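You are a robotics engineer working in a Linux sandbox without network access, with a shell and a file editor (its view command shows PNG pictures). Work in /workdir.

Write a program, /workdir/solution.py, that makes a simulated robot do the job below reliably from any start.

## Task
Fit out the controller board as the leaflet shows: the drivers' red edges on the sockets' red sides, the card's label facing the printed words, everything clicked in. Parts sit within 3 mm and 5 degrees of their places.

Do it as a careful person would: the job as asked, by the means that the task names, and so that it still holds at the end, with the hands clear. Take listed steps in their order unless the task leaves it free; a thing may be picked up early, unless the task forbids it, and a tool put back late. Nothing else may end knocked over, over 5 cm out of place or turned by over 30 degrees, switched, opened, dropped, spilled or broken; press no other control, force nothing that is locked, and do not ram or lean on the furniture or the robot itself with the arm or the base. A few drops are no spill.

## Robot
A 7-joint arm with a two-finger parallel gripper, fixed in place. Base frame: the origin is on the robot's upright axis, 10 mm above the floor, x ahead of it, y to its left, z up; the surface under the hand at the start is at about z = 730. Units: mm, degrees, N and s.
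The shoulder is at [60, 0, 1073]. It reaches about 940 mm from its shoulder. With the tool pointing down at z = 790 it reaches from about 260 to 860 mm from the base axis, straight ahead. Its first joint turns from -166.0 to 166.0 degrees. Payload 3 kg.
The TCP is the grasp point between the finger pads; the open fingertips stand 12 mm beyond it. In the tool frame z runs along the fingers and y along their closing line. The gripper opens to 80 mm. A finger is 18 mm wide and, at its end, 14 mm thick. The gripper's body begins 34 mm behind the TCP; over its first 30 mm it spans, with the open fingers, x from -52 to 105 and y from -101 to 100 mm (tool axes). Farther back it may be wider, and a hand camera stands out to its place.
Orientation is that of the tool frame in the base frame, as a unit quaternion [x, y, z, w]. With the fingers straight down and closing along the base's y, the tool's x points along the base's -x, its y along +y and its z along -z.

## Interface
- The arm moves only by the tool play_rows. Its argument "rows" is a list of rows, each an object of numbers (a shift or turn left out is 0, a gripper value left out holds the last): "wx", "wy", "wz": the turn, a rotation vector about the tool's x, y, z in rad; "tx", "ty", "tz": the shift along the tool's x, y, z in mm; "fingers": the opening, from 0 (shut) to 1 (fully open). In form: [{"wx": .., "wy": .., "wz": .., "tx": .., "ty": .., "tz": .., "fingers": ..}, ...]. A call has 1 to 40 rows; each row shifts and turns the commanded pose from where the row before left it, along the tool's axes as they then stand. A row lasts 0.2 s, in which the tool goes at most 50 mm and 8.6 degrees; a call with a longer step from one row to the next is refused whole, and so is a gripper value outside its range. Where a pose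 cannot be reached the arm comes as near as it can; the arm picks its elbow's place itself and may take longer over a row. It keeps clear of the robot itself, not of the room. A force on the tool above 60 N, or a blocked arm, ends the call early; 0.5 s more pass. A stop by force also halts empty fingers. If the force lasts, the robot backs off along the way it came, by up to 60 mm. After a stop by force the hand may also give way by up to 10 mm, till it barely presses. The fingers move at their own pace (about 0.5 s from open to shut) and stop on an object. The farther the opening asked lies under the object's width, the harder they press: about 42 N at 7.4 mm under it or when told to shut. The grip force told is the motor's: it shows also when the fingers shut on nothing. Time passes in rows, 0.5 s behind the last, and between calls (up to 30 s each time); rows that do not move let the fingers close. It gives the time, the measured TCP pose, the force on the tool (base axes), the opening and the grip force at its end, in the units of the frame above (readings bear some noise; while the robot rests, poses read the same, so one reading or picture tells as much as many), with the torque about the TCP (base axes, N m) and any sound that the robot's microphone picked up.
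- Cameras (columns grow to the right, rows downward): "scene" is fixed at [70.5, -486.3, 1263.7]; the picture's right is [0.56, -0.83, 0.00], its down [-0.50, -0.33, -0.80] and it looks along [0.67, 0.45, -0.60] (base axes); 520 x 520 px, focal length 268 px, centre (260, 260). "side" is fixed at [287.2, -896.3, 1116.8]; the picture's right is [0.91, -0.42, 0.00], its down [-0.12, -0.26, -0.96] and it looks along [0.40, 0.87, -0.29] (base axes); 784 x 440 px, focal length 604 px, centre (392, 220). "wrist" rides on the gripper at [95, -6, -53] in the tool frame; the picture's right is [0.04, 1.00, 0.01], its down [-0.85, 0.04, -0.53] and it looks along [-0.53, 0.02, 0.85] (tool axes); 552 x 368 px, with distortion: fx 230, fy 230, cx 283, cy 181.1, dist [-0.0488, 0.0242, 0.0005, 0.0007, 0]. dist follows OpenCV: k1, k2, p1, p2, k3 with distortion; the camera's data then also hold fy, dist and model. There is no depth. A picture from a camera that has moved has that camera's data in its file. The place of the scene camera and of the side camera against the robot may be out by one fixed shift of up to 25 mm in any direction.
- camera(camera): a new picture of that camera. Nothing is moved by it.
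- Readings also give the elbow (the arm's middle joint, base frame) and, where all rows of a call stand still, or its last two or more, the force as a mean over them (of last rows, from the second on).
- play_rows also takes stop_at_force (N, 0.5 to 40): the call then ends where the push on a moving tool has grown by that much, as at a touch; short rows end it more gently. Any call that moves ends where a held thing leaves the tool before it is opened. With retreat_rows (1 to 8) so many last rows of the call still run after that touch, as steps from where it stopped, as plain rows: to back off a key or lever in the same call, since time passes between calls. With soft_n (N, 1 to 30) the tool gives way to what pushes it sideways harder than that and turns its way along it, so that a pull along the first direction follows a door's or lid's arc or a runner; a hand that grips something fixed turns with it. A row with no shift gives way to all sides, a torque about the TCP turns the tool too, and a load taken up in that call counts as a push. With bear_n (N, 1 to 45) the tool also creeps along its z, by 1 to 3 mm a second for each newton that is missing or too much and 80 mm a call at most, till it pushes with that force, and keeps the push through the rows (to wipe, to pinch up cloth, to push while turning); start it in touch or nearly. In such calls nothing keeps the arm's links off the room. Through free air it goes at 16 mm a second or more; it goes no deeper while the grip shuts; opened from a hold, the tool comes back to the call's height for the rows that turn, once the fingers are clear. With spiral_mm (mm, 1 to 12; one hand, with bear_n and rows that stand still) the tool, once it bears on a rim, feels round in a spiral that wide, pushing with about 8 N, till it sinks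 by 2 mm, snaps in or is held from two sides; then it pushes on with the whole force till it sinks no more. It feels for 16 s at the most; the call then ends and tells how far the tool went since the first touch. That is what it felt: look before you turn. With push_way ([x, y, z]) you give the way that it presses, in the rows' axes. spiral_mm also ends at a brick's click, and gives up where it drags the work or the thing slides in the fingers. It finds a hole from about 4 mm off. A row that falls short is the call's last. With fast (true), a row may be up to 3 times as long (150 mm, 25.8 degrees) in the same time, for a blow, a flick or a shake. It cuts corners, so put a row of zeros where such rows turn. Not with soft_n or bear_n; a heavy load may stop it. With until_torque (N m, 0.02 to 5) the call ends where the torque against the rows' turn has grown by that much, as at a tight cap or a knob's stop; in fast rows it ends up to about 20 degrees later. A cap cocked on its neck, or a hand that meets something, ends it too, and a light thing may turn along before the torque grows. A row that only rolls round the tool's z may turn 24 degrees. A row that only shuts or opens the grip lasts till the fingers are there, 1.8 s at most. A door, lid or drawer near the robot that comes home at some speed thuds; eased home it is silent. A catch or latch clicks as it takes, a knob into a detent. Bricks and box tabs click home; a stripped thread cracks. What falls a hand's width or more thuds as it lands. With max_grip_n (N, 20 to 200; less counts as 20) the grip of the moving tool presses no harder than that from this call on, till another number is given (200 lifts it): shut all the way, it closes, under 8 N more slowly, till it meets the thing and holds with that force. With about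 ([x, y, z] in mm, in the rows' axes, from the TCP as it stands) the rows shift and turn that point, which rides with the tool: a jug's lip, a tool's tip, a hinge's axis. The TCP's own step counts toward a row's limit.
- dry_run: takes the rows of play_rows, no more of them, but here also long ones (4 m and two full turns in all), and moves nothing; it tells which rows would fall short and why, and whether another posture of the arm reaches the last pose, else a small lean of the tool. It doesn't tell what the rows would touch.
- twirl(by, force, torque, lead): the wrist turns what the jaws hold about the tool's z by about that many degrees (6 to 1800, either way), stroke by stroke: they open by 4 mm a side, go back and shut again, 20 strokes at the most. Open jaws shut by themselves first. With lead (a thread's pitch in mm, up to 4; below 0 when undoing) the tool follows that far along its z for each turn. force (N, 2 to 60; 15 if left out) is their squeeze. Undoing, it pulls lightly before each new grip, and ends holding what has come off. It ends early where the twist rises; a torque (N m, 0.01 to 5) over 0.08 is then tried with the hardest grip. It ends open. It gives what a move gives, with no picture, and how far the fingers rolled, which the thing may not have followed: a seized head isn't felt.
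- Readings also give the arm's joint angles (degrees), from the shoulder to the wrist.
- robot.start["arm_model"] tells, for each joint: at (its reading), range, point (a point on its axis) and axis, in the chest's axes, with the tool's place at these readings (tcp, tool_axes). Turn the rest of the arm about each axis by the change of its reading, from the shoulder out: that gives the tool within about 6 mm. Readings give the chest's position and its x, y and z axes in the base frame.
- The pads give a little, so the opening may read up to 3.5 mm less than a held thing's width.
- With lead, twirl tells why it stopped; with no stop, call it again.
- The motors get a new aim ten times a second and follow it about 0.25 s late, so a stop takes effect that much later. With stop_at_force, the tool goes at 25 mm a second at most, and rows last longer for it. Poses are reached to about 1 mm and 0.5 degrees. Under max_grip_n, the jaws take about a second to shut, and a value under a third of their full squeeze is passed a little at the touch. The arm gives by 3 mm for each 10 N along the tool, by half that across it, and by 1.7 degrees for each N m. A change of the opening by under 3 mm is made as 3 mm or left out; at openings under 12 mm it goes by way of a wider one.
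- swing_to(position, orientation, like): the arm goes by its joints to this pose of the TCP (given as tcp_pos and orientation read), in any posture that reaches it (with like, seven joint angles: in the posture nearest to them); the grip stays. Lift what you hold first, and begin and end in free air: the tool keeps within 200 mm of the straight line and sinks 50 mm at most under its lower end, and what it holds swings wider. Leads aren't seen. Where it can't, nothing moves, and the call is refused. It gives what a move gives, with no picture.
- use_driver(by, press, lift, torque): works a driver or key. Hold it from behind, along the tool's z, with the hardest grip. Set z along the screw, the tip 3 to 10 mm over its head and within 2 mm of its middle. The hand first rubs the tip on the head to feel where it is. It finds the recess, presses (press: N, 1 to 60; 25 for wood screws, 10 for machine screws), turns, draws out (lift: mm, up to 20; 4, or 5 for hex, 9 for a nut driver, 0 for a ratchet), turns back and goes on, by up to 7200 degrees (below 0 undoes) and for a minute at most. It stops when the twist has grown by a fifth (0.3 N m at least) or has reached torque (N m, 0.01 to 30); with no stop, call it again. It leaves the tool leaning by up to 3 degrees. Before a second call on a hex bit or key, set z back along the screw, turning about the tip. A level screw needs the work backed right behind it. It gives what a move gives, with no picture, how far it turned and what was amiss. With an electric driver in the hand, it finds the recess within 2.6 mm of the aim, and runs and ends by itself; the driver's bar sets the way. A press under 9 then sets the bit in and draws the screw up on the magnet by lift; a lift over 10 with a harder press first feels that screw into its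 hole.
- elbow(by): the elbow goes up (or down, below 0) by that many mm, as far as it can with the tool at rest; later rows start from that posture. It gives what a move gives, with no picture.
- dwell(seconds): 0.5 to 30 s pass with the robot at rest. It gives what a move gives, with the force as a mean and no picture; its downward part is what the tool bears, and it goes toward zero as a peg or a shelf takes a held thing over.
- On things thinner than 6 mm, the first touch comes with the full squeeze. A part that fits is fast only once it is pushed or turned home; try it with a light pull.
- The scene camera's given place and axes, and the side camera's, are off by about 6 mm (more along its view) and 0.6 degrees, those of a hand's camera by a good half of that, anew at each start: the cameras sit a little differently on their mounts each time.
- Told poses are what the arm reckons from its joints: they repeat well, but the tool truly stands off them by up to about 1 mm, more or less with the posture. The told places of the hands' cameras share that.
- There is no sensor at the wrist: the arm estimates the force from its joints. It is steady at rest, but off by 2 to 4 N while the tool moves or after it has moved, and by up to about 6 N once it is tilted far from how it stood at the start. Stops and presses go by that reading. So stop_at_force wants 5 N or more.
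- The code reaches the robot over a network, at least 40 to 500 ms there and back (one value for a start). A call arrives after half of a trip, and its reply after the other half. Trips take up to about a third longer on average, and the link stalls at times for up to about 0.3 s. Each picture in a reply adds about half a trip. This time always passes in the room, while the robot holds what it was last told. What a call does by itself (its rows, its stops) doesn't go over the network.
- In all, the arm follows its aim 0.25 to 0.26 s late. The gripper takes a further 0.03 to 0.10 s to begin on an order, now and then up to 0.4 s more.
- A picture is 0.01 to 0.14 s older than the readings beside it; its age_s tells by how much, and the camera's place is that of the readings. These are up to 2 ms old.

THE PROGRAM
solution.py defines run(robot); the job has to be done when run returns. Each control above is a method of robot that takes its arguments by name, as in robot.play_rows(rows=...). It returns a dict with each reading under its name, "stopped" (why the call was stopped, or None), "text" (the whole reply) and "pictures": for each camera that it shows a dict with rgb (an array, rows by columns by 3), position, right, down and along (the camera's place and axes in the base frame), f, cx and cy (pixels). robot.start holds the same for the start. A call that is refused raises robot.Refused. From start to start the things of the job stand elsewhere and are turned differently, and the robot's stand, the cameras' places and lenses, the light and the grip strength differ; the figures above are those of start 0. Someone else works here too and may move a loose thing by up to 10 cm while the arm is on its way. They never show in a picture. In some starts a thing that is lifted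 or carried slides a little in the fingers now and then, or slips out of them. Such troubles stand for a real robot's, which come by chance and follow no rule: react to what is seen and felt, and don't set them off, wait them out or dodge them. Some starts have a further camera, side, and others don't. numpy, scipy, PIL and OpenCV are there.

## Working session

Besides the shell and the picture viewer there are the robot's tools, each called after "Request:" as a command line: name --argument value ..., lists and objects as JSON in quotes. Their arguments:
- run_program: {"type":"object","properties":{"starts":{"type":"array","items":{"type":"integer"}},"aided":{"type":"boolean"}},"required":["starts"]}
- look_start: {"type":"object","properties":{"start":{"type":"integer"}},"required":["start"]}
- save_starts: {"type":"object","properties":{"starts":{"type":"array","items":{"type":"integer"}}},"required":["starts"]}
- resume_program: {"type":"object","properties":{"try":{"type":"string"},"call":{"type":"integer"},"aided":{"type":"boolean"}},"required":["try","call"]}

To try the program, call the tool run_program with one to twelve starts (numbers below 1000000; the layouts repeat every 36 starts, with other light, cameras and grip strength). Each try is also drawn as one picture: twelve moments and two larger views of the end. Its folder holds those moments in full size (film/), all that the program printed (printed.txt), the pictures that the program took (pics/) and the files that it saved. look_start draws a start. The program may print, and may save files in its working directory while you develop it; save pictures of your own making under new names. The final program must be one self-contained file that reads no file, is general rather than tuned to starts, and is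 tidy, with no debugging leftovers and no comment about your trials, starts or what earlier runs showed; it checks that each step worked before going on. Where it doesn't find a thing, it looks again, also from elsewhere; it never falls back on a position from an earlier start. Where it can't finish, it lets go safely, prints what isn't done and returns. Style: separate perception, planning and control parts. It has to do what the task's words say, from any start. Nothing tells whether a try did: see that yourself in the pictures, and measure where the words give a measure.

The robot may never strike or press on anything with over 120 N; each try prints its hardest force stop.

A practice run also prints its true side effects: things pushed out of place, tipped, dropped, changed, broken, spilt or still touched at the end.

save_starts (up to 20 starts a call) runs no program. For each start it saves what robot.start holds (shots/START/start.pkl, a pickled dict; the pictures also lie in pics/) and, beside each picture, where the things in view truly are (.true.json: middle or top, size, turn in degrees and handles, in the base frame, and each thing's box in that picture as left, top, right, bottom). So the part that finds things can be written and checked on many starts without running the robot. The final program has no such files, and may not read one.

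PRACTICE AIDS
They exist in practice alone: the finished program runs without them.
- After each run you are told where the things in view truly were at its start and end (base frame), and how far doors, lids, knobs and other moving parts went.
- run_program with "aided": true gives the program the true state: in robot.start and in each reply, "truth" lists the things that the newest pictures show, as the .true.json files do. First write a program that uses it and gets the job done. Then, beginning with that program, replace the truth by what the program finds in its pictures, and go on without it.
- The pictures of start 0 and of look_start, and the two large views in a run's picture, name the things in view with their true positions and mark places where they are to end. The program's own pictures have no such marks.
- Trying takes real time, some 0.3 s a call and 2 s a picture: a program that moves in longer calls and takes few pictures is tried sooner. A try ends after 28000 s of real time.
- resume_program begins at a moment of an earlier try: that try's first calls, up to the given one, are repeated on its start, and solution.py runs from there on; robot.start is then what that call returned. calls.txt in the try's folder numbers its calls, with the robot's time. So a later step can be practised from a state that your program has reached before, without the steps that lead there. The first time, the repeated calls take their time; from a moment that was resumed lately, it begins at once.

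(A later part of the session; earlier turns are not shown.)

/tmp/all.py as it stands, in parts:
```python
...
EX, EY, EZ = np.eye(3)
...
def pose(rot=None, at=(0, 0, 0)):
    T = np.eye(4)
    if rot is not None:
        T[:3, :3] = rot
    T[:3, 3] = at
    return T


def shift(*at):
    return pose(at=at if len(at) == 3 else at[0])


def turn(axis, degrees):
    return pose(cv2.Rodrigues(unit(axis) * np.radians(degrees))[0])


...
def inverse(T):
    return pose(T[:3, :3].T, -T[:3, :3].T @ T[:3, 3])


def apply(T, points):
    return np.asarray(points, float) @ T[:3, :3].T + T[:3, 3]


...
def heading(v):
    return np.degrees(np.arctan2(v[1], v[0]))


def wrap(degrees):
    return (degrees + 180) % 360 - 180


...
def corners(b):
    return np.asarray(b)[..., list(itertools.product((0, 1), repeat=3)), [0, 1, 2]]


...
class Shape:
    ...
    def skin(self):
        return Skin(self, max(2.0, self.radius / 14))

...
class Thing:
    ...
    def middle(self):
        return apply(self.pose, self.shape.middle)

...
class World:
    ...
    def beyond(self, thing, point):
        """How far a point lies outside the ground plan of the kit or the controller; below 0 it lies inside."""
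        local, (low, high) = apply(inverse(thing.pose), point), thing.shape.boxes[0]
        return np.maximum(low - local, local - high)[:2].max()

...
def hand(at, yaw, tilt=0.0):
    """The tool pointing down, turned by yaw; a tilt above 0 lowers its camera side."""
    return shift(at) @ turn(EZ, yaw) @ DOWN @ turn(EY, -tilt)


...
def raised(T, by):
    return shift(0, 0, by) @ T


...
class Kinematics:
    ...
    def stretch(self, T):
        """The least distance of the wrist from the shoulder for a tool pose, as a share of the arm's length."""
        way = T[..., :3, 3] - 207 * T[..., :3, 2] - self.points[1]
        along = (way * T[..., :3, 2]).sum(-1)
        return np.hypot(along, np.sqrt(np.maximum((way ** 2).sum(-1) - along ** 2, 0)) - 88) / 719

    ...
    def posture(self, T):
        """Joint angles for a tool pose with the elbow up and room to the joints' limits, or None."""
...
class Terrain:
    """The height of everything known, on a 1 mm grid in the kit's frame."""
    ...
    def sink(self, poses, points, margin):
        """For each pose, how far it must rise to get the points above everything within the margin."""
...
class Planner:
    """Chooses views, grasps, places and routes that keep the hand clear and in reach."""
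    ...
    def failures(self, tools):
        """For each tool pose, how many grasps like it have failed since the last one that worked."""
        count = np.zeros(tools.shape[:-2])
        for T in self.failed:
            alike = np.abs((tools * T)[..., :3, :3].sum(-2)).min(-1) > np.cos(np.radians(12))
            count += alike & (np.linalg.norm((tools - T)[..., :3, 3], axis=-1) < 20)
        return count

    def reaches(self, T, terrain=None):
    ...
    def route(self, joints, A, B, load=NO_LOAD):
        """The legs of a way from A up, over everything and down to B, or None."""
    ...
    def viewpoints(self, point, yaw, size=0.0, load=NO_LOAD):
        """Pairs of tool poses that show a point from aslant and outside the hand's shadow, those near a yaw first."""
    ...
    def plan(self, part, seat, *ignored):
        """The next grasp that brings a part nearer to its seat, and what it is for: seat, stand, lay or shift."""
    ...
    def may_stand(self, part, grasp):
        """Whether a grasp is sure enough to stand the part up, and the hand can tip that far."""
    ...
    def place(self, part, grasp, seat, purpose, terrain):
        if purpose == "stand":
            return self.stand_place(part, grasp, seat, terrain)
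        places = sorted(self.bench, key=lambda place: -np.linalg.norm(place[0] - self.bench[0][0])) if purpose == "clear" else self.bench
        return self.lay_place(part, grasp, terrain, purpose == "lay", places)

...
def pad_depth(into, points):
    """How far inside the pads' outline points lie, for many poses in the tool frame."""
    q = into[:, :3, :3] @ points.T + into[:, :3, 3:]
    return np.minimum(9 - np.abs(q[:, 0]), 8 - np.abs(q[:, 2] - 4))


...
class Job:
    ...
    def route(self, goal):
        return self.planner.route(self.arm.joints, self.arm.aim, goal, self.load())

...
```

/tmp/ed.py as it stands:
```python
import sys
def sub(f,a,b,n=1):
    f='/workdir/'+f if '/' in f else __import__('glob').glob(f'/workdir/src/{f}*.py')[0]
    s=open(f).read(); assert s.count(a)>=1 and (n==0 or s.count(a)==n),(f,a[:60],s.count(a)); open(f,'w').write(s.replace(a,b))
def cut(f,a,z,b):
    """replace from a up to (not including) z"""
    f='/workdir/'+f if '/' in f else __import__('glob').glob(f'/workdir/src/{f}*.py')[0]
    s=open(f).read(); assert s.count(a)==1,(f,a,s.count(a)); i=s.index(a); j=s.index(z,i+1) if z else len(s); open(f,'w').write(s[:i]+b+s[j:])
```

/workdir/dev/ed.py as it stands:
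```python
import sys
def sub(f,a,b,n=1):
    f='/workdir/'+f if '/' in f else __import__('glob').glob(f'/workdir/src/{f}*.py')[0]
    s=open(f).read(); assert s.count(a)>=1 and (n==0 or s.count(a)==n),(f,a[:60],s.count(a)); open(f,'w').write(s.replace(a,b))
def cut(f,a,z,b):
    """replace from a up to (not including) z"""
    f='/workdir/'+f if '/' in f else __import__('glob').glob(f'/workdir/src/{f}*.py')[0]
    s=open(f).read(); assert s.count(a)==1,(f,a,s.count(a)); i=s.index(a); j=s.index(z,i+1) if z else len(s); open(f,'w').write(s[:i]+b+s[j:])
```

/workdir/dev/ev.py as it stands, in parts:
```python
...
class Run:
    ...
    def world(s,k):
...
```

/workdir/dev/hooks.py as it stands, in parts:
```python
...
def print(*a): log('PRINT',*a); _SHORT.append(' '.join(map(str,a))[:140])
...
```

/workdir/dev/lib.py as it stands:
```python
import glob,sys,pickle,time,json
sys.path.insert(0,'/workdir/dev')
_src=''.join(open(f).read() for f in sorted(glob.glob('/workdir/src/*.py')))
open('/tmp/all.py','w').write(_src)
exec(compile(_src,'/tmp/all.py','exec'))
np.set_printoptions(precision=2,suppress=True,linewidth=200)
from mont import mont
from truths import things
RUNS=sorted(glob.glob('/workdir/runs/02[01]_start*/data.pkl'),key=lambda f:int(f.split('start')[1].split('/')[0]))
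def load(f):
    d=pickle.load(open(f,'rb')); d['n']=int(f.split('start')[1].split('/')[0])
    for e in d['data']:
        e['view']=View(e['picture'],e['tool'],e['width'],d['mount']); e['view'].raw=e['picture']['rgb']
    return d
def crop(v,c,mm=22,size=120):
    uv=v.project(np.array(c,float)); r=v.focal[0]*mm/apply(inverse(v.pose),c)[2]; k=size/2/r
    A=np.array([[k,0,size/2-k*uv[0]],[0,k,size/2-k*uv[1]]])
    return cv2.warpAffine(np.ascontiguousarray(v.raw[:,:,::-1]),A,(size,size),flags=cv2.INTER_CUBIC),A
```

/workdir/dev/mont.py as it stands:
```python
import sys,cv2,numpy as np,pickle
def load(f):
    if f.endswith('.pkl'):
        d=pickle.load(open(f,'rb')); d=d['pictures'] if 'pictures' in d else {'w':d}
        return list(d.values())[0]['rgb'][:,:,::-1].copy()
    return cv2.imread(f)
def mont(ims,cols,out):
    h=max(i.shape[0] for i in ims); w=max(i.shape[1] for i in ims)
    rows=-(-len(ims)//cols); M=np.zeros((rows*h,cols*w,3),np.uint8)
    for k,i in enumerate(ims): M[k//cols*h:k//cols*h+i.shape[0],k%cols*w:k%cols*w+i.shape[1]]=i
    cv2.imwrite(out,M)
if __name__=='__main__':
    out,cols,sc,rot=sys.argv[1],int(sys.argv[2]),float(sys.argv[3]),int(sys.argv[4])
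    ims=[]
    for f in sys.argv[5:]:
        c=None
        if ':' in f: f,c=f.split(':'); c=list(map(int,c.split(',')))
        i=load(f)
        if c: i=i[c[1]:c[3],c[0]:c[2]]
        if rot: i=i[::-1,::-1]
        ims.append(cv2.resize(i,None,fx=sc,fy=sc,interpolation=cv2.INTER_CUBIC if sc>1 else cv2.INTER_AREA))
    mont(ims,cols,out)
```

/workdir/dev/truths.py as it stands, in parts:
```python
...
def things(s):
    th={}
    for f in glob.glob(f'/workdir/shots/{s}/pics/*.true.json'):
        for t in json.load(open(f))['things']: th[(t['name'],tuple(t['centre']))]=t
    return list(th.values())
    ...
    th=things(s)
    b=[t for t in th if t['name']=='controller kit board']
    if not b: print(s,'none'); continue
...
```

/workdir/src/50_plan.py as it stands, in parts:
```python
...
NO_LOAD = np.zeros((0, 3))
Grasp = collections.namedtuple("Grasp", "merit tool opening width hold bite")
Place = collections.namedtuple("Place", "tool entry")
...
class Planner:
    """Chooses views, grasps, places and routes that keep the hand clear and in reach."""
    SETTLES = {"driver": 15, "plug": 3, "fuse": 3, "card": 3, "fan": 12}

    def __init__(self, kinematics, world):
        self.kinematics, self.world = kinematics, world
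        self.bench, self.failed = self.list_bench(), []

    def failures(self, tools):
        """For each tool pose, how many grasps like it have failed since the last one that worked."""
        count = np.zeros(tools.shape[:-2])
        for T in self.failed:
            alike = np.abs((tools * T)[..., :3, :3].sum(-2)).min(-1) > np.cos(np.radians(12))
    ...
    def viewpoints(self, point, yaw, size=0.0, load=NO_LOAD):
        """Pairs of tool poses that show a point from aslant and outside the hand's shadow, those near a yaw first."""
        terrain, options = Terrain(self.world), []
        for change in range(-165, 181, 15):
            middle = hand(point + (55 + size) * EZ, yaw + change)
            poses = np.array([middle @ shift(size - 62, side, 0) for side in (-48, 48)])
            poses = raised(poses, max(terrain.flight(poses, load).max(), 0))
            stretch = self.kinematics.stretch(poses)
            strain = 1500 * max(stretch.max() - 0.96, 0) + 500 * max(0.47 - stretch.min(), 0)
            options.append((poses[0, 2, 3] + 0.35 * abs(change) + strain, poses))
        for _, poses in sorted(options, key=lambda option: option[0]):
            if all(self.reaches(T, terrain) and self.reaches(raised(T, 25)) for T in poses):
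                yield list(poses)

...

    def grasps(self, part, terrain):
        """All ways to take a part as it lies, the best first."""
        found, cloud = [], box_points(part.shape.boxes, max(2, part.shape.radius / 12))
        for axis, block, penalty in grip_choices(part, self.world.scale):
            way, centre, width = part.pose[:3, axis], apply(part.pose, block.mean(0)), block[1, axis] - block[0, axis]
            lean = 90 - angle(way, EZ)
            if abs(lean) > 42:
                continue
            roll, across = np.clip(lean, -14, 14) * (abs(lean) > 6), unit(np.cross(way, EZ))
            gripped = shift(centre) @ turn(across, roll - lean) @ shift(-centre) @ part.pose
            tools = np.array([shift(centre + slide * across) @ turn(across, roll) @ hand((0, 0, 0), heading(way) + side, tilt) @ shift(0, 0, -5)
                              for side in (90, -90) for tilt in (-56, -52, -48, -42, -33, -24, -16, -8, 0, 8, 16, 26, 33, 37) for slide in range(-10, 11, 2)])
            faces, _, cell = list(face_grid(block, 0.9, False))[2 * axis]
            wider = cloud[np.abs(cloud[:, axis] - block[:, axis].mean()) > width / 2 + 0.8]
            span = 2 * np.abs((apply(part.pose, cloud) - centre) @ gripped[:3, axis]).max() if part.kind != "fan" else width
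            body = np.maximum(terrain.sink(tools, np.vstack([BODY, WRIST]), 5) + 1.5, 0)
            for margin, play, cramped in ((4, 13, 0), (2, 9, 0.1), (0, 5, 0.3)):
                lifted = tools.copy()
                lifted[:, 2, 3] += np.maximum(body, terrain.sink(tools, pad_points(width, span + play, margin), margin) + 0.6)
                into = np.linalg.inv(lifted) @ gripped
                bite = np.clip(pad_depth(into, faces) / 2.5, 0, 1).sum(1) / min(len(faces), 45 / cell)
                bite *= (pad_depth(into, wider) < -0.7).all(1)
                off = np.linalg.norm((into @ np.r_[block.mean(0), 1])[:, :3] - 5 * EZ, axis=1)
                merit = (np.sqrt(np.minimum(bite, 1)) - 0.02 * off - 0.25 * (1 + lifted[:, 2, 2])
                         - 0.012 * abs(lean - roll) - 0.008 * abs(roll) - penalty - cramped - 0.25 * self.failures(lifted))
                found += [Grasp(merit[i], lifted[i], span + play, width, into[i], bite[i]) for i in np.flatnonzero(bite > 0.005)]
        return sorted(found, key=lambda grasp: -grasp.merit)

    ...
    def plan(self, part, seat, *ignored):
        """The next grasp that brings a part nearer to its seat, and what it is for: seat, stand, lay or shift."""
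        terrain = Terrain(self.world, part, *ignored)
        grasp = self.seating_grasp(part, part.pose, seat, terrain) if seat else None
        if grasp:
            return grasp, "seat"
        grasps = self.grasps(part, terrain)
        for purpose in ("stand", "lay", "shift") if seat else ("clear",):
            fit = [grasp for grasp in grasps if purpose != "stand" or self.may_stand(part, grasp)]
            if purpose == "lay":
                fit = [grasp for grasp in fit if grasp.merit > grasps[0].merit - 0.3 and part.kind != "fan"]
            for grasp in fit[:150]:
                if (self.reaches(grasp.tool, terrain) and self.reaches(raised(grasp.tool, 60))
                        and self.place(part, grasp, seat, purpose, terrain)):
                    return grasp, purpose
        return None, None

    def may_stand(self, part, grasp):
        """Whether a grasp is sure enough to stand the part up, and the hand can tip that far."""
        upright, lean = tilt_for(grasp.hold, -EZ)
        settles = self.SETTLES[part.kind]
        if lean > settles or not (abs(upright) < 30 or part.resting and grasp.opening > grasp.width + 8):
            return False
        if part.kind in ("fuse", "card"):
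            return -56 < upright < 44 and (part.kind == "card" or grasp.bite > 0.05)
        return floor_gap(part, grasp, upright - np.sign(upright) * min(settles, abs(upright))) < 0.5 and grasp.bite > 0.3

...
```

```bash
cd /workdir && cat src/00_head.py src/10_drawings.py
```

```text
"""Fit out the printer controller board: five drivers, two fuses, the card, two plugs, the fan.

The file has five parts: geometry, the kit's drawings, perception, planning and control.
Lengths are mm, angles degrees; poses are 4 x 4 matrices in the base frame unless named otherwise.
"""
import collections
import contextlib
import copy
import functools
import itertools
import re

import cv2
import numpy as np
from scipy import ndimage
from scipy.spatial import ConvexHull, cKDTree
from scipy.spatial.transform import Rotation

# ======================================================================================
# Geometry
# ======================================================================================

EX, EY, EZ = np.eye(3)


def unit(v):
    v = np.asarray(v, float)
    return v / np.maximum(np.linalg.norm(v, axis=-1, keepdims=True), 1e-12)


def pose(rot=None, at=(0, 0, 0)):
    T = np.eye(4)
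    if rot is not None:
        T[:3, :3] = rot
    T[:3, 3] = at
    return T


def shift(*at):
    return pose(at=at if len(at) == 3 else at[0])


def turn(axis, degrees):
    return pose(cv2.Rodrigues(unit(axis) * np.radians(degrees))[0])


HALF_TURN = turn(EZ, 180)


def twist(step):
    """The pose of a small step: three shifts and a rotation vector (rad)."""
    return pose(cv2.Rodrigues(np.array(step[3:6], float))[0], step[:3])


def inverse(T):
    return pose(T[:3, :3].T, -T[:3, :3].T @ T[:3, 3])


def apply(T, points):
    return np.asarray(points, float) @ T[:3, :3].T + T[:3, 3]


def rotvec(rot):
    return Rotation.from_matrix(rot[:3, :3]).as_rotvec()


def gap(A, B):
    """Distance and angle between two poses."""
    cos = (np.trace(A[:3, :3].T @ B[:3, :3]) - 1) / 2
    return np.linalg.norm(A[:3, 3] - B[:3, 3]), np.degrees(np.arccos(np.clip(cos, -1, 1)))


def angle(a, b):
    return np.degrees(np.arccos(np.clip(unit(a) @ unit(b), -1, 1)))


def heading(v):
    return np.degrees(np.arctan2(v[1], v[0]))


def wrap(degrees):
    return (degrees + 180) % 360 - 180


def box(size, z, x=0.0, y=0.0):
    """An axis-parallel box as [low corner, high corner], from its footprint and its z range."""
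    return np.array([[x - size[0] / 2, y - size[1] / 2, z[0]], [x + size[0] / 2, y + size[1] / 2, z[1]]], float)


def corners(b):
    return np.asarray(b)[..., list(itertools.product((0, 1), repeat=3)), [0, 1, 2]]


def blocked(origins, ways, boxes, shrink=0.08):
    """Which rays run into one of the boxes."""
    origins, ways = np.moveaxis(np.float32(origins), -1, 0), np.moveaxis(np.float32(ways), -1, 0)
    slopes = 1 / np.where(np.abs(ways) < 1e-9, np.float32(1e-9), ways)
    hit = np.zeros(np.broadcast_shapes(origins.shape[1:], ways.shape[1:]), bool)
    for low, high in np.float32(boxes) + np.float32([[shrink], [-shrink]]):
        enter, leave = 0, np.inf
        for k in range(3):
            a, b = (low[k] - origins[k]) * slopes[k], (high[k] - origins[k]) * slopes[k]
            enter, leave = np.maximum(enter, np.minimum(a, b)), np.minimum(leave, np.maximum(a, b))
        hit |= leave > enter
    return hit


def hidden(points, eye, things, shrink=0.08):
    """Which points are hidden from an eye by things, each given as its pose and its boxes."""
    hit = np.zeros(len(points), bool)
    for T, boxes in things:
        local, seer = (apply(np.linalg.inv(T), p) for p in (points, eye))
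        hit |= blocked(local, seer - local, boxes, shrink)
    return hit


def box_distance(points, boxes):
    """Signed distance of each point to the nearest of the boxes."""
    boxes = np.asarray(boxes)
    d = np.abs(points[..., None, :] - boxes.mean(1)) - (boxes[:, 1] - boxes[:, 0]) / 2
    return (np.linalg.norm(np.maximum(d, 0), axis=-1) + np.minimum(d.max(-1), 0)).min(-1)


def loop(points):
    points = np.asarray(points, float)
    return list(zip(points, np.roll(points, -1, 0)))


def rim(size, z, x=0.0, y=0.0):
    return loop([(x + a * size[0] / 2, y + b * size[1] / 2, z) for a, b in ((-1, -1), (1, -1), (1, 1), (-1, 1))])


def circle(radius, z, x=0.0, y=0.0, sides=12):
    a = np.arange(sides) * 2 * np.pi / sides
    radius = radius / np.cos(np.pi / sides)
    return loop(np.c_[x + radius * np.cos(a), y + radius * np.sin(a), np.full(sides, z)])


def box_lines(b):
    return [(p, q) for p, q in itertools.combinations(corners(b), 2) if np.sum(p != q) == 1]



# ======================================================================================
# The kit's drawings, at nominal size; the true scale is measured.
# Kit frame: origin on the wood under the controller's middle, y away from the printed words.
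# Part frames: z up and axes as the kit's when the part is seated.
# ======================================================================================

COLOURS = {
    "wood": (205, 163, 115), "table": (150, 150, 150), "mat": (55, 105, 72), "pcb": (22, 85, 42),
    "grey": (95, 95, 100), "black": (35, 35, 37), "steel": (170, 170, 170), "white": (215, 215, 210),
    "red": (185, 38, 42), "orange": (225, 110, 30), "yellow": (215, 170, 35), "gold": (190, 150, 65),
    "blue": (25, 85, 175), "navy": (25, 42, 100), "teal": (35, 150, 145), "label": (190, 190, 190),
}

DRIVER_SOCKETS = [(x, 24) for x in (-48, -24, 0, 24, 48)]
FUSE_STANDS = [(150, -41, 7.9), (205, -41, 7.9)]
CARD_STAND = (262, -41, 0)


def draw_kit():
    """Blocks (material, box) and further lines of the wooden board with its holders."""
    blocks = [("wood", box((598, 219), (-9, 0), 0, 24))]
    blocks += [("grey", box((214, 130), (0, 4.9)))]
    blocks += [("grey", box((9.5, 23.8), (0, 7.7), x, y))
               for x, y in ((-250, -41), (-200, -41), (-150, -41), (-225, 14), (-165, 14))]
    blocks += [("grey", box((7.9, 39.8), (0, 9.7), x, 84)) for x in (-250, -150)]
    holders = [((24, 10), (16.8, 2.2), z, x, y) for x, y, z in FUSE_STANDS]
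    holders += [((32, 10), (26.2, 3.1), 9.8, *CARD_STAND[:2]),
                ((21.3, 14.3), (16.5, 9.5), 4.8, 160, 17), ((36.3, 14.3), (31.5, 9.5), 4.8, 230, 17)]
    blocks += [("grey", box(size, (0, z), x, y)) for size, _, z, x, y in holders]
    return blocks, [line for _, slot, z, x, y in holders for line in rim(slot, z, x, y)]


def draw_controller():
    blocks = [("pcb", box((179.8, 99.8), (4.9, 9.4))),
              ("black", box((13.8, 13.8), (9.4, 11), -18, -6)), ("black", box((7.6, 7.6), (9.4, 11), 22, -6))]
    lines = []
    for x, y in DRIVER_SOCKETS:
        for side, material in ((-1, "red"), (1, "black")):
            blocks.append((material, box((9.9, 24.2), (9.4, 18), x + side * 4.95, y)))
            lines += rim((2.7, 20.6), 18, x + side * 6.35, y)
        blocks.append((None, box((6, 6), (9.4, 18), x, 43)))
    for material, size, slot, z, x in (("black", (24, 11), (16.1, 2.2), 18.4, -68),
                                       ("black", (24, 11), (16.1, 2.2), 18.4, -36),
                                       ("steel", (30.2, 8.3), (26.1, 4.2), 22.5, 0),
                                       ("orange", (19.2, 12.3), (14.2, 7.3), 18.4, 32),
                                       ("orange", (34.2, 12.3), (29.2, 7.3), 18.4, 66)):
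        blocks.append((material, box(size, (9.4, z), x, -28)))
        lines += rim(slot, z, x, -28)
    for side in (-1, 1):
        blocks += [(None, box((11, 11), (9.4, 39.5), side * 74, 24)), (None, box((5, 5), (39.5, 47), side * 74, 24)),
                   (None, box((2, 116), (4.9, 14), side * 99))]
    return blocks, lines


def draw_driver():
    blocks = [("white", box((15.2, 20.3), (0, 1.6))), ("blue", box((9, 14), (1.6, 14.5))),
              ("red", box((2.2, 20.4), (0, 1.7), -6.6)), ("black", box((7, 7), (-1, 0)))]
    for x, material in ((-6.35, "red"), (6.35, "black")):
        blocks += [(material, box((2.5, 20.3), (-2.5, 0), x)), ("gold", box((0.7, 18.4), (-8.5, -2.5), x))]
    return blocks, []


def draw_fuse(colour):
    blocks = [(colour, box((17.8, 4.2), (0, 10.3))), (colour, box((19, 5), (10.3, 12.3)))]
    return blocks + [("steel", box((5.2, 0.8), (-6.4, 0), x)) for x in (-4.6, 4.6)], []


def draw_card():
    return [("navy", box((24, 2.1), (0, 32))), ("label", box((20, 0.1), (13.6, 30), 0, -1.1)),
            ("gold", box((19, 0.1), (0.5, 7), 0, 1.1))], []


def draw_plug(ways):
    blocks = [("orange", box((7.5 * ways, 12.6), (0, 13.8))), ("orange", box((7.5 * ways - 1, 6.9), (-8, 0)))]
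    for x in 7.5 * (np.arange(ways) - (ways - 1) / 2):
        blocks += [("grey", box((4.4, 0.1), (2.9, 7.9), x, y)) for y in (-6.35, 6.35)]
        blocks += [("steel", box((4, 4), (13.8, 13.9), x))]
    return blocks, []


def draw_fan():
    blocks = [("black", box((40, 40), (0, 10))), ("steel", box((14, 14), (10, 10.1))), ("teal", box((112, 44), (-4, 0)))]
    blocks += [("teal", box((6.5, 41 - 6 * i), (-4, 0), side * (59.25 + 6.5 * i))) for side in (-1, 1) for i in range(4)]
    half = np.array([(82, -10), (82, 10), (56, 22), (-56, 22)])
    lines = [line for z in (-4, 0) for line in loop([(x, y, z) for x, y in (*half, *-half)])]
    return blocks, lines + box_lines(blocks[0][1]) + circle(3, 0, -74) + circle(3, 0, 74) + circle(7.8, 10.1, sides=24)


LEAFLET_SLOPE = 62
LEAFLET_PICTURES = [(-152, 195, 85, 40), (-50, 195, 85, 45), (50, 198, 100, 80), (150, 198, 100, 80),
                    (-150, 65, 100, 90), (-48, 65, 85, 60), (52, 78, 85, 52), (151, 70, 88, 52)]


def draw_leaflet():
    """The leaflet on its stand as a flight of steps; the origin is the middle of its front foot."""
    slope = np.tan(np.radians(LEAFLET_SLOPE))
    return [(None, np.array([[-215, z / slope - 4, z], [215, 200, z + 15]])) for z in range(0, 270, 15)], rim((420, 193), 0, 0, 96)


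def face_grid(b, step, with_rims):
    """Points, normals and areas on the six faces of a box."""
    counts = np.maximum(np.ceil((b[1] - b[0]) / step), 1).astype(int)
    cell = (b[1] - b[0]) / counts
    ticks = [b[0, k] + cell[k] * (np.arange(n + 1) if with_rims else np.arange(n) + 0.5) for k, n in enumerate(counts)]
    for k, side in itertools.product(range(3), range(2)):
        points = np.stack(np.meshgrid(*[[b[side, k]] if j == k else ticks[j] for j in range(3)]), -1).reshape(-1, 3)
        yield points, np.eye(3)[k] * (2 * side - 1), cell.prod() / cell[k]


def box_points(boxes, step):
    return np.unique(np.vstack([points for b in boxes for points, _, _ in face_grid(b, step, True)]).round(3), axis=0)


def sphere_points(count):
    z, a = 1 - (2 * np.arange(count) + 1) / count, np.arange(count) * np.pi * (3 - np.sqrt(5))
    return np.c_[np.sqrt(1 - z * z) * np.cos(a), np.sqrt(1 - z * z) * np.sin(a), z]


class Skin:
    """Small patches that cover a shape, each with its material and the sides from which it shows."""
    SIDES = sphere_points(400)

    def __init__(self, shape, step):
        patches = [(*point, *normal * area, k) for k, b in enumerate(shape.boxes)
                   for points, normal, area in face_grid(b, step, False) for point in points if area > 0.15 * step]
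        patches = np.array(patches)
        points, normals = patches[:, :3], unit(patches[:, 3:6])
        shows = ~blocked(points + 0.02 * normals, self.SIDES[:, None], shape.boxes, 0.0)
        keep = (shows & (self.SIDES @ normals.T > 0.2)).mean(0) > 0.03
        self.points, self.areas = np.float32(points[keep]), np.float32(patches[keep, 3:6])
        self.shows = (shows | (self.SIDES @ normals.T < 0))[:, keep]
        self.materials = sorted(set(shape.materials))
        self.material = np.array([self.materials.index(shape.materials[int(k)]) for k in patches[keep, 6]])


class Shape:
    """A drawing at its true scale, as boxes and as points on its edges."""

    def __init__(self, drawing, scale, edge_step=1.0, block_edges=True):
        blocks, lines = drawing
        self.materials = [material for material, _ in blocks]
        self.boxes = np.array([b for _, b in blocks]) * scale
        self.corners = np.vstack([corners(b) for b in self.boxes])
        self.middle = (self.corners.min(0) + self.corners.max(0)) / 2
        self.radius = np.linalg.norm(self.corners - self.middle, axis=1).max()
        if block_edges:
            lines = lines + [line for material, b in blocks if material not in (None, "gold") for line in box_lines(b)]
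        edges = []
        for a, b in lines:
            length = np.linalg.norm(b - a)
            count = max(1, int((length - 1.5) / edge_step)) if length > 0.9 else 0
            edges += [(*scale * (a + (b - a) * (i + 1) / (count + 1)), *unit(b - a)) for i in range(count)]
        edges = np.unique(np.round(edges, 3).reshape(-1, 6), axis=0)
        self.edge_points, self.edge_ways = edges[:, :3], edges[:, 3:]

    def skin(self):
        return Skin(self, max(2.0, self.radius / 14))

    def rests(self):
        """Outward normals of the faces on which the shape can lie."""
        solid = self.boxes[np.ptp(self.boxes, axis=1).min(1) > 0.2]
        hull, faces = ConvexHull(corners(solid).reshape(-1, 3)).equations, []
        centre = np.average(self.boxes.mean(1), 0, np.prod(self.boxes[:, 1] - self.boxes[:, 0], 1))
        for plane in hull:
            foot = centre - plane[:3] * (plane[:3] @ centre + plane[3])
            if (hull[:, :3] @ foot + hull[:, 3]).max() < 0.15 and all(angle(plane[:3], face) > 1 for face in faces):
                faces.append(plane[:3])
        return faces


class Thing:
    def __init__(self, shape, at=None):
        self.shape, self.pose = shape, at

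    @property
    def middle(self):
        return apply(self.pose, self.shape.middle)

    def boxes_near(self, point, radius):
        local = apply(inverse(self.pose), point)
        boxes = self.shape.boxes
        return boxes[np.linalg.norm(local - np.clip(local, boxes[:, 0], boxes[:, 1]), axis=1) < radius]


class Part(Thing):
    """A loose part, with the ways round in which it fits. Its pose is None while it is held or has not been found."""

    def __init__(self, kind, colour, shape):
        super().__init__(shape)
        self.kind, self.colour = kind, colour
        self.ways = (np.eye(4), HALF_TURN) if kind in ("fuse", "plug", "fan") else (np.eye(4),)
        self.resting = self.seated = False


class Seat:
    """A place on the controller for parts of one shape; they enter it depth mm above home."""

    def __init__(self, name, shape, home, depth):
        self.name, self.shape, self.home, self.depth = name, shape, home, depth
        self.part = None


def list_kit(scale):
    """The parts and their seats in the leaflet's order."""
    driver = Shape(draw_driver(), scale)
    rows = [(f"driver {i + 1}", "driver", "blue", driver, (*at, 20.5), 6) for i, at in enumerate(DRIVER_SOCKETS)]
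    rows += [("the red fuse", "fuse", "red", Shape(draw_fuse("red"), scale), (-68, -28, 18.4), 6.4),
             ("the yellow fuse", "fuse", "yellow", Shape(draw_fuse("yellow"), scale), (-36, -28, 18.4), 6.4),
             ("the card", "card", "navy", Shape(draw_card(), scale), (0, -28, 9.5), 13),
             ("the two-way plug", "plug", "orange", Shape(draw_plug(2), scale), (32, -28, 18.4), 8),
             ("the four-way plug", "plug", "orange", Shape(draw_plug(4), scale), (66, -28, 18.4), 8),
             ("the fan", "fan", "teal", Shape(draw_fan(), scale, 2.5, block_edges=False), (0, 24, 43.5), 7.5)]
    return ([Part(kind, colour, shape) for _, kind, colour, shape, _, _ in rows],
            [Seat(name, shape, shift(scale * np.array(at)), scale * depth) for name, _, _, shape, at, depth in rows])
```

```bash
cd /workdir/dev && cat truths.py; cat > /tmp/a.py <<'E'
from lib import *
for n in range(40):
    T=things(n)
    k=[t for t in T if 'kit board' in t['name']][0]; l=[t for t in T if 'leaflet' in t['name']]
    K=shift(k['centre'])@turn(EZ,k['yaw'])@shift(0,-23,4.3)
    loc=lambda t:apply(inverse(K),t['centre'])
    s=f"{n} r{np.hypot(*K[:2,3]):.0f} off{wrap(heading(K[:3,1])-heading(K[:3,3])):.0f} L{loc(l[0])[:2].astype(int).tolist() if l else ''}"
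    for t in T:
        if any(x in t['name'] for x in('driver','fuse','plug','card','fan')):
            if loc(t)[1]>100 or np.hypot(*t['centre'][:2])>850: s+=f" {t['name'].split()[0][:4]}{loc(t)[:2].astype(int).tolist()}r{np.hypot(*t['centre'][:2]):.0f}"
        elif 'controller' not in t['name']: s+=f" <{t['name']}{loc(t)[:2].astype(int).tolist()}>"
    print(s.replace(', ',','))
E
./py /tmp/a.py
```

```text
import json,glob,numpy as np
def things(s):
    th={}
    for f in glob.glob(f'/workdir/shots/{s}/pics/*.true.json'):
        for t in json.load(open(f))['things']: th[(t['name'],tuple(t['centre']))]=t
    return list(th.values())
if __name__=='__main__':
  for s in range(40):
    th=things(s)
    b=[t for t in th if t['name']=='controller kit board']
    if not b: print(s,'none'); continue
    b=b[0]; y=np.radians(b['yaw']); R=np.array([[np.cos(y),-np.sin(y)],[np.sin(y),np.cos(y)]]); z=b['foot_top_z'][0]+9; S=b['size'][0]/600
    out=[]
    for t in th:
        if 'kit board' in t['name']: continue
        p=(np.array(t['centre'][:2])-b['centre'][:2])@R+[0,24*S]
        n={'stepper driver':'D','red fuse':'R','yellow fuse':'Y','memory card':'C','two-way terminal plug':'2','four-way terminal plug':'4','fan bracket':'F','controller board':'B','controller leaflet':'L'}.get(t['name'],t['name'])
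        out.append(f"{n}({p[0]:.0f},{p[1]:.0f},{t['centre'][2]-z:.0f}|{t.get('tilt')})"+(f"{t['yaw']-b['yaw']:.0f}{t['size']}" if n=='L' else '') if n!='B' else '')
    print(s,[int(v) for v in b['centre'][:2]],int(b['yaw']),f'{S:.3f}',' '.join(sorted(out)))
0 r632 off17 LTraceback (most recent call last):
  File "/tmp/a.py", line 4, in <module>
    k=[t for t in T if 'kit board' in t['name']][0]; l=[t for t in T if 'leaflet' in t['name']]
      ~~~~~~~~~~~~~~~~~~~~~~~~~~~~~~~~~~~~~~~~~~^^^
IndexError: list index out of range
```

```bash
cd /workdir/dev && sed -i "s/    k=\[t for t in T if 'kit board' in t\['name'\]\]\[0\];/    if not [t for t in T if 'kit board' in t['name']]: continue\n    k=[t for t in T if 'kit board' in t['name']][0];/" /tmp/a.py && ./py /tmp/a.py
```

```text
0 r632 off17 L
2 r690 off17 L step[-122,140]r804 step[-64,120]r792 red[296,49]r867 four[250,99]r884 <yellow towel[-493,78]>
4 r675 off3 L step[17,116]r792 four[211,107]r820
7 r698 off13 L step[-240,159]r843 two-[47,100]r807
9 r647 off-20 L[123,255] step[-203,142]r863
10 r583 off4 L step[-247,144]r753 step[-156,179]r769 step[-7,123]r706
14 r667 off-8 L step[-22,115]r784 red[241,106]r779
16 r645 off22 L step[-200,133]r734 two-[-5,105]r743 <yellow towel[-493,79]>
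17 r639 off17 L two-[111,144]r812
21 r675 off28 L step[-96,158]r785 red[261,63]r878
24 r702 off18 L step[89,100]r826 step[-181,147]r816
25 r679 off19 L step[-135,182]r827 step[-25,104]r771
26 r673 off16 L step[14,118]r791 two-[67,100]r789 four[276,90]r868
27 r670 off31 L red[246,74]r879 four[286,14]r865 <yellow towel[-494,77]>
30 r717 off26 L step[-248,145]r794 step[37,123]r845 red[230,78]r905 four[251,23]r875
31 r599 off20 L step[-185,153]r717
32 r665 off10 L step[-103,142]r796
33 r632 off28 L step[-170,172]r742 step[-7,118]r736 two-[224,114]r850
34 r608 off19 L step[-86,133]r717 step[120,161]r802
35 r619 off21 L step[-155,143]r725 red[224,108]r819 two-[-105,146]r734
37 r712 off21 L step[-121,146]r821 two-[186,102]r886
```

```bash
cd /workdir/dev && cat > /tmp/e.py <<'E'
from ed import *
sub('50','''"merit tool opening width hold bite")''','''"merit tool opening width hold bite skew", defaults=[0])''')
sub('50','''    def grasps(self, part, terrain):
        """All ways to take a part as it lies, the best first."""''','''    def grasps(self, part, terrain, skew=0):
        """All ways to take a part as it lies, the best first. With a skew, the closing fingers turn it by that much."""''')
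sub('50','''            gripped = shift(centre) @ turn(across, roll - lean) @ shift(-centre) @ part.pose
            tools = np.array([shift(centre + slide * across) @ turn(across, roll) @ hand((0, 0, 0), heading(way) + side, tilt) @ shift(0, 0, -5)
                              for side in (90, -90) for tilt in (-56, -52, -48, -42, -33, -24, -16, -8, 0, 8, 16, 26, 33, 37) for slide in range(-10, 11, 2)])
''','''            frame = shift(centre) @ turn(EZ, skew)
            gripped = frame @ turn(across, roll - lean) @ shift(-centre) @ part.pose
            hands = [hand((0, 0, 0), heading(way) + side, tilt) @ shift(0, 0, -5) for side in (90, -90) for tilt in self.TILTS]
            tools = np.vstack([frame @ shift(slide * across) @ turn(across, roll) @ hands for slide in range(-10, 11, 2)])
''')
sub('50','''            span = 2 * np.abs((apply(part.pose, cloud) - centre) @ gripped[:3, axis]).max() if part.kind != "fan" else width
''','''            enclosed = apply(part.pose, corners(block) if part.kind == "fan" else cloud)
            span = 2 * np.abs((enclosed - centre) @ gripped[:3, axis]).max()
''')
sub('50','''                found += [Grasp(merit[i], lifted[i], span + play, width, into[i], bite[i]) for i in np.flatnonzero(bite > 0.005)]''',
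'''                found += [Grasp(merit[i], lifted[i], span + play, width, into[i], bite[i], skew)
                          for i in np.flatnonzero(bite > 0.005)]''')
sub('50','''    SETTLES = {"driver": 15, "plug": 3, "fuse": 3, "card": 3, "fan": 12}
''','''    SETTLES = {"driver": 15, "plug": 3, "fuse": 3, "card": 3, "fan": 12}
    TILTS = (-56, -52, -48, -42, -33, -24, -16, -8, 0, 8, 16, 26, 33, 37)
''')
cut('50','''        grasps = self.grasps(part, terrain)
        for purpose in''','''    def may_stand''','''        for skew in (0, 15, -15, 30, -30, 45, -45):
            grasps = self.grasps(part, terrain, skew)
            for purpose in ("clear",) if not seat else ("shift",) if skew else ("stand", "lay", "shift"):
                fit = [grasp for grasp in grasps if purpose != "stand" or self.may_stand(part, grasp)]
                if purpose == "lay":
                    fit = [grasp for grasp in fit if grasp.merit > grasps[0].merit - 0.3 and part.kind != "fan"]
                for grasp in fit[:150]:
                    if (self.reaches(grasp.tool, terrain) and self.reaches(raised(grasp.tool, 60))
                            and self.place(part, grasp, seat, purpose, terrain)):
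                        return grasp, purpose
        return None, None

''')
E
python /tmp/e.py 2>&1 || PYTHONPATH=. python /tmp/e.py
cat > mc.py <<'E'
from ev import *
import collections
def tilt(T): return np.degrees(np.arctan2(-T[2,0],-T[2,2]))
rng=np.random.default_rng(int(sys.argv[1])); C=collections.Counter()
for name in sys.argv[2:]:
    r=Run(name); kin=Kinematics(r.d['start']); ks=[i for i,e in enumerate(r.events) if e['what']=='plan']
    if not ks: continue
    w=r.world(ks[0]); P=Planner(kin,w); hub=hand(apply(w.kit.pose,(0,-110,170)),heading(w.kit.pose[:3,1])); q=kin.posture(hub)
    for part in w.parts:
        if part.pose is None or part.kind=='card': continue
        T0=part.pose; loc=apply(inverse(w.kit.pose),part.middle); on=w.beyond(w.kit,part.middle)<0
        if loc[1]<90 and np.hypot(*part.middle[:2])<800: continue
        for _ in range(2):
            for _ in range(50):
                m=apply(T0,part.shape.middle); d=np.r_[rng.normal(0,20,2),0]
                part.pose=shift(m+d)@turn(EZ,rng.uniform(0,360))@shift(-m)@T0
                b=w.beyond(w.kit,part.middle)
                if (b<-5 if on else b>15) and Terrain(w,part).sink(part.pose,part.shape.skin.points,2)<1: break
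            else: part.pose=T0; continue
            seat=[s for s in w.seats if s.shape is part.shape][0]; t=time.time()
            g,why=P.plan(part,seat); vp=[p for p in itertools.islice(P.viewpoints(part.middle,heading(w.kit.pose[:3,1])),8)]
            ok=[p for p in vp if all(P.route(q,hub,T) for T in p)]
            rt=g and ok and bool(P.route(kin.posture(ok[0][1]),ok[0][1],raised(g.tool,27)))
            back=g and bool(P.route(kin.posture(raised(g.tool,16)),raised(g.tool,16),hub,apply(g.hold,part.shape.corners)))
            C[why,g and g.skew]+=1
            if not g or g.skew or not ok or not rt or not back or g.bite<0.1:
                print(name,part.kind,apply(inverse(w.kit.pose),part.middle).astype(int),'r%.0f'%np.hypot(*part.middle[:2]),'L',apply(inverse(w.leaflet.pose),part.middle)[:2].astype(int),why,g and 'skew %d tilt %.0f m %.2f bite %.2f'%(g.skew,tilt(g.tool),g.merit,g.bite),'views',len(vp),len(ok),'route',rt,back,'%.1fs'%(time.time()-t),flush=True)
        part.pose=T0
print(C)
E
ls -d ../runs/02[3-7]_* ../runs/030_* | sed 's/.*runs\///' | tr '\n' ' '
```

```text
023_start1 023_start2 023_start3 023_start4 023_start5 023_start6 023_start7 023_start8 024_start4 025_start1 025_start10 025_start11 025_start12 025_start2 025_start3 025_start4 025_start6 025_start7 025_start9 026_start2 026_start3 026_start9 027_start1 027_start10 027_start11 027_start12 027_start13 027_start14 027_start15 027_start2 027_start3 027_start4 027_start6 027_start7 030_start1 030_start12 030_start16 030_start17 030_start18 030_start19 030_start20 030_start21 030_start22 030_start23 030_start3 030_start9 
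```

```bash
cd /workdir/dev && (timeout 560 ./py mc.py 1 027_start{1,10,11,13,14,15,2,4,6,7} > /tmp/m1 2>&1 & timeout 560 ./py mc.py 2 030_start{12,16,17,18,19,20,21,22,23,3,9} > /tmp/m2 2>&1; wait); cat /tmp/m1 /tmp/m2
```

```text
Traceback (most recent call last):
  File "/workdir/dev/mc.py", line 6, in <module>
    r=Run(name); kin=Kinematics(r.d['start']); ks=[i for i,e in enumerate(r.events) if e['what']=='plan']
  File "/workdir/dev/ev.py", line 4, in __init__
    s.dir=glob.glob(f'/workdir/runs/{name}')[0]; s.d=d=pickle.load(open(s.dir+'/data.pkl','rb')); s.cache={}; s.events=d['events']
                                                                   ~~~~^^^^^^^^^^^^^^^^^^^^^^^^
FileNotFoundError: [Errno 2] No such file or directory: '/workdir/runs/027_start1/data.pkl'
030_start21 fuse [262  79   2] r892 L [ 152 -137] shift skew 30 tilt 26 m 0.26 bite 0.21 views 1 1 route True True 1.6s
030_start21 fuse [234  36   2] r842 L [ 124 -180] shift skew -15 tilt -42 m -0.89 bite 0.02 views 4 4 route True True 2.6s
030_start21 plug [213  80   6] r862 L [ 103 -135] shift skew -15 tilt -24 m 0.89 bite 2.20 views 3 3 route True True 2.1s
030_start9 driver [-187  147   -1] r860 L [-309  -12] shift skew -15 tilt -33 m 0.48 bite 0.50 views 4 4 route True True 2.5s
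030_start9 driver [-224  171   -1] r899 L [-347   11] shift skew -45 tilt -33 m 0.79 bite 0.84 views 1 1 route True True 2.0s
Counter({('lay', 0): 50, ('stand', 0): 7, ('seat', 0): 4, ('shift', -15): 3, ('shift', 30): 1, ('shift', -45): 1})
```

```bash
cd /workdir/dev && (timeout 560 ./py mc.py 1 $(for d in ../runs/027_*; do [ -f $d/data.pkl ] && basename $d; done) > /tmp/m1 2>&1 & timeout 560 ./py mc.py 3 030_start{12,21,9,12,21,17,12,21,9} > /tmp/m2 2>&1; wait); cat /tmp/m1 /tmp/m2
```

```text
027_start15 fuse [262  73   1] r856 L [192 -92] shift skew 15 tilt -16 m 0.33 bite 0.25 views 5 5 route True True 2.6s
027_start15 plug [ 35 149   1] r834 L [-41 -35] shift skew 15 tilt -52 m -0.35 bite 0.01 views 5 5 route True True 3.0s
Counter({('lay', 0): 64, ('seat', 0): 5, ('stand', 0): 4, ('shift', 0): 3, ('shift', 15): 2})
030_start21 driver [-56 177  -1] r815 L [-165  -35] lay skew 0 tilt 26 m -0.64 bite 0.08 views 6 6 route True True 2.9s
030_start9 driver [-265   48    6] r818 L [-385 -113] lay skew 0 tilt -0 m -0.04 bite 0.05 views 5 5 route True True 2.7s
030_start9 driver [-223  197   -1] r922 L [-347   37] None None views 0 0 route None None 1.2s
030_start9 driver [-152  150   -1] r846 L [-274   -8] shift skew 15 tilt 8 m 0.36 bite 0.31 views 4 4 route True True 2.6s
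030_start21 fuse [265  59   2] r879 L [ 154 -157] shift skew -30 tilt 26 m 0.25 bite 0.20 views 1 1 route True True 1.6s
030_start17 plug [101 146  -2] r812 L [-16 -42] lay skew 0 tilt 26 m -0.02 bite 0.07 views 7 7 route True True 3.1s
030_start21 fuse [270  92   2] r908 L [ 160 -124] None None views 0 0 route None None 0.9s
030_start9 driver [-267   55    6] r825 L [-388 -105] lay skew 0 tilt -0 m -0.04 bite 0.05 views 5 5 route True True 2.8s
030_start9 driver [-201  156   -1] r874 L [-323   -3] shift skew -15 tilt -33 m 0.20 bite 0.24 views 3 3 route True True 2.3s
030_start9 driver [-202  158   -1] r876 L [-325   -2] shift skew 15 tilt 16 m 0.50 bite 0.88 views 3 3 route True True 2.2s
Counter({('lay', 0): 42, ('stand', 0): 8, ('shift', 0): 3, ('seat', 0): 3, (None, None): 2, ('shift', 15): 2, ('shift', -30): 1, ('shift', -15): 1})
```

```bash
cd /workdir/dev && cat > /tmp/e.py <<'E'
from ed import *
cut('50','''        for skew in (0, 15, -15, 30, -30, 45, -45):''','''    def may_stand''','''        plans = []
        for skew in (0, 15, -15, 30, -30, 45, -45):
            plans += itertools.islice(self.uses(part, seat, terrain, skew), 1)
            if any(purpose == "stand" or grasp.merit > -0.1 for grasp, purpose in plans):
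                break
        return max(plans, key=lambda plan: plan[0].merit, default=(None, None))

    def uses(self, part, seat, terrain, skew):
        """Grasps in reach after which the part can be put down, each with its purpose; the most useful first."""
        grasps = self.grasps(part, terrain, skew)
        for purpose in ("clear",) if not seat else ("shift",) if skew else ("stand", "lay", "shift"):
            fit = [grasp for grasp in grasps if purpose != "stand" or self.may_stand(part, grasp)]
            if purpose == "lay":
                fit = [grasp for grasp in fit if grasp.merit > grasps[0].merit - 0.3 and part.kind != "fan"]
            for grasp in fit[:150]:
                if (self.reaches(grasp.tool, terrain) and self.reaches(raised(grasp.tool, 60))
                        and self.place(part, grasp, seat, purpose, terrain)):
                    yield grasp, purpose

''')
sub('50','''                bite *= (pad_depth(into, wider) < -0.7).all(1)
''','''                bite *= (pad_depth(into, wider) < -0.7).all(1) & (self.kinematics.stretch(lifted) < 0.985)
''')
sub('50','''                merit = (np.sqrt(np.minimum(bite, 1)) - 0.02 * off - 0.25 * (1 + lifted[:, 2, 2])
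                         - 0.012 * abs(lean - roll) - 0.008 * abs(roll) - penalty - cramped - 0.25 * self.failures(lifted))
''','''                merit = (np.sqrt(np.minimum(bite, 1)) - 0.02 * off - 0.25 * (1 + lifted[:, 2, 2])
                         - penalty - cramped - 0.25 * self.failures(lifted))
''')
sub('50','''            frame = shift(centre) @ turn(EZ, skew)
''','''            penalty += 0.012 * abs(lean - roll) + 0.008 * abs(roll) + 0.04 * np.sqrt(abs(skew))
            frame = shift(centre) @ turn(EZ, skew)
''')
sub('50','''        for change in range(-165, 181, 15):
            middle = hand(point + (55 + size) * EZ, yaw + change)
''','''        for change, lean in itertools.product(range(-165, 181, 15), (0, 12, 24) if np.hypot(*point[:2]) > 800 else (0,)):
            middle = shift(point) @ turn(np.cross(point, EZ), lean) @ hand((55 + size) * EZ, yaw + change)
''')
sub('50','''0.35 * abs(change) + strain, poses))''','''0.35 * abs(change) + 2 * lean + strain, poses))''')
E
PYTHONPATH=. python /tmp/e.py; (timeout 560 ./py mc.py 1 027_start15 027_start15 030_start{12,21,9,12,21,9} > /tmp/m1 2>&1 & timeout 560 ./py mc.py 3 030_start{12,21,9,12,21,17,12,21,9} > /tmp/m2 2>&1; wait); cat /tmp/m1 /tmp/m2
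```

```text
027_start15 plug [ 54 154   1] r844 L [-22 -29] shift skew 15 tilt -48 m 0.61 bite 1.44 views 8 8 route True True 3.7s
027_start15 plug [ 27 152   1] r835 L [-49 -33] shift skew -15 tilt 8 m 0.79 bite 3.07 views 8 8 route True True 4.0s
030_start9 driver [-206  171   -1] r890 L [-328   11] shift skew -15 tilt -33 m 0.71 bite 0.99 views 8 8 route True True 3.9s
030_start12 plug [104 106   6] r832 L [-107  -48] shift skew -15 tilt 16 m 0.10 bite 0.64 views 8 8 route True True 3.7s
030_start21 fuse [250  43   2] r857 L [ 140 -173] shift skew 30 tilt 33 m -0.04 bite 0.17 views 8 8 route True True 3.7s
030_start9 driver [-192  146   -1] r862 L [-315  -13] shift skew 15 tilt 26 m 0.11 bite 0.59 views 8 8 route True True 3.8s
Counter({('lay', 0): 39, ('stand', 0): 8, ('seat', 0): 7, ('shift', -15): 3, ('shift', 15): 2, ('shift', 30): 1})
030_start21 driver [-56 177  -1] r815 L [-165  -35] shift skew 15 tilt -42 m 0.48 bite 0.80 views 8 8 route True True 3.7s
030_start9 driver [-265   48    6] r818 L [-385 -113] lay skew 0 tilt -0 m -0.04 bite 0.05 views 8 8 route True True 3.6s
030_start9 driver [-223  197   -1] r922 L [-347   37] shift skew 30 tilt -42 m -1.00 bite 0.04 views 8 8 route True True 4.6s
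030_start9 driver [-152  150   -1] r846 L [-274   -8] shift skew 15 tilt 8 m 0.20 bite 0.31 views 8 8 route True True 3.8s
030_start21 fuse [265  59   2] r879 L [ 154 -157] shift skew -30 tilt 26 m 0.03 bite 0.20 views 8 8 route True True 4.0s
030_start17 plug [101 146  -2] r812 L [-16 -42] lay skew 0 tilt 26 m -0.02 bite 0.07 views 8 8 route True True 3.5s
030_start12 driver [ 78 115   6] r831 L [-133  -38] shift skew -30 tilt -33 m -0.13 bite 0.41 views 8 8 route True True 4.8s
030_start21 fuse [270  92   2] r908 L [ 160 -124] shift skew -15 tilt 33 m 0.04 bite 0.17 views 8 8 route True True 4.0s
030_start9 driver [-267   55    6] r825 L [-388 -105] lay skew 0 tilt -0 m -0.04 bite 0.05 views 8 8 route True True 3.6s
030_start9 driver [-201  156   -1] r874 L [-323   -3] shift skew -15 tilt -33 m 0.04 bite 0.24 views 8 8 route True True 4.0s
030_start9 driver [-202  158   -1] r876 L [-325   -2] shift skew 15 tilt 16 m 0.34 bite 0.88 views 8 8 route True True 3.9s
Counter({('lay', 0): 43, ('stand', 0): 8, ('shift', 15): 3, ('seat', 0): 3, ('shift', -30): 2, ('shift', -15): 2, ('shift', 30): 1})
```

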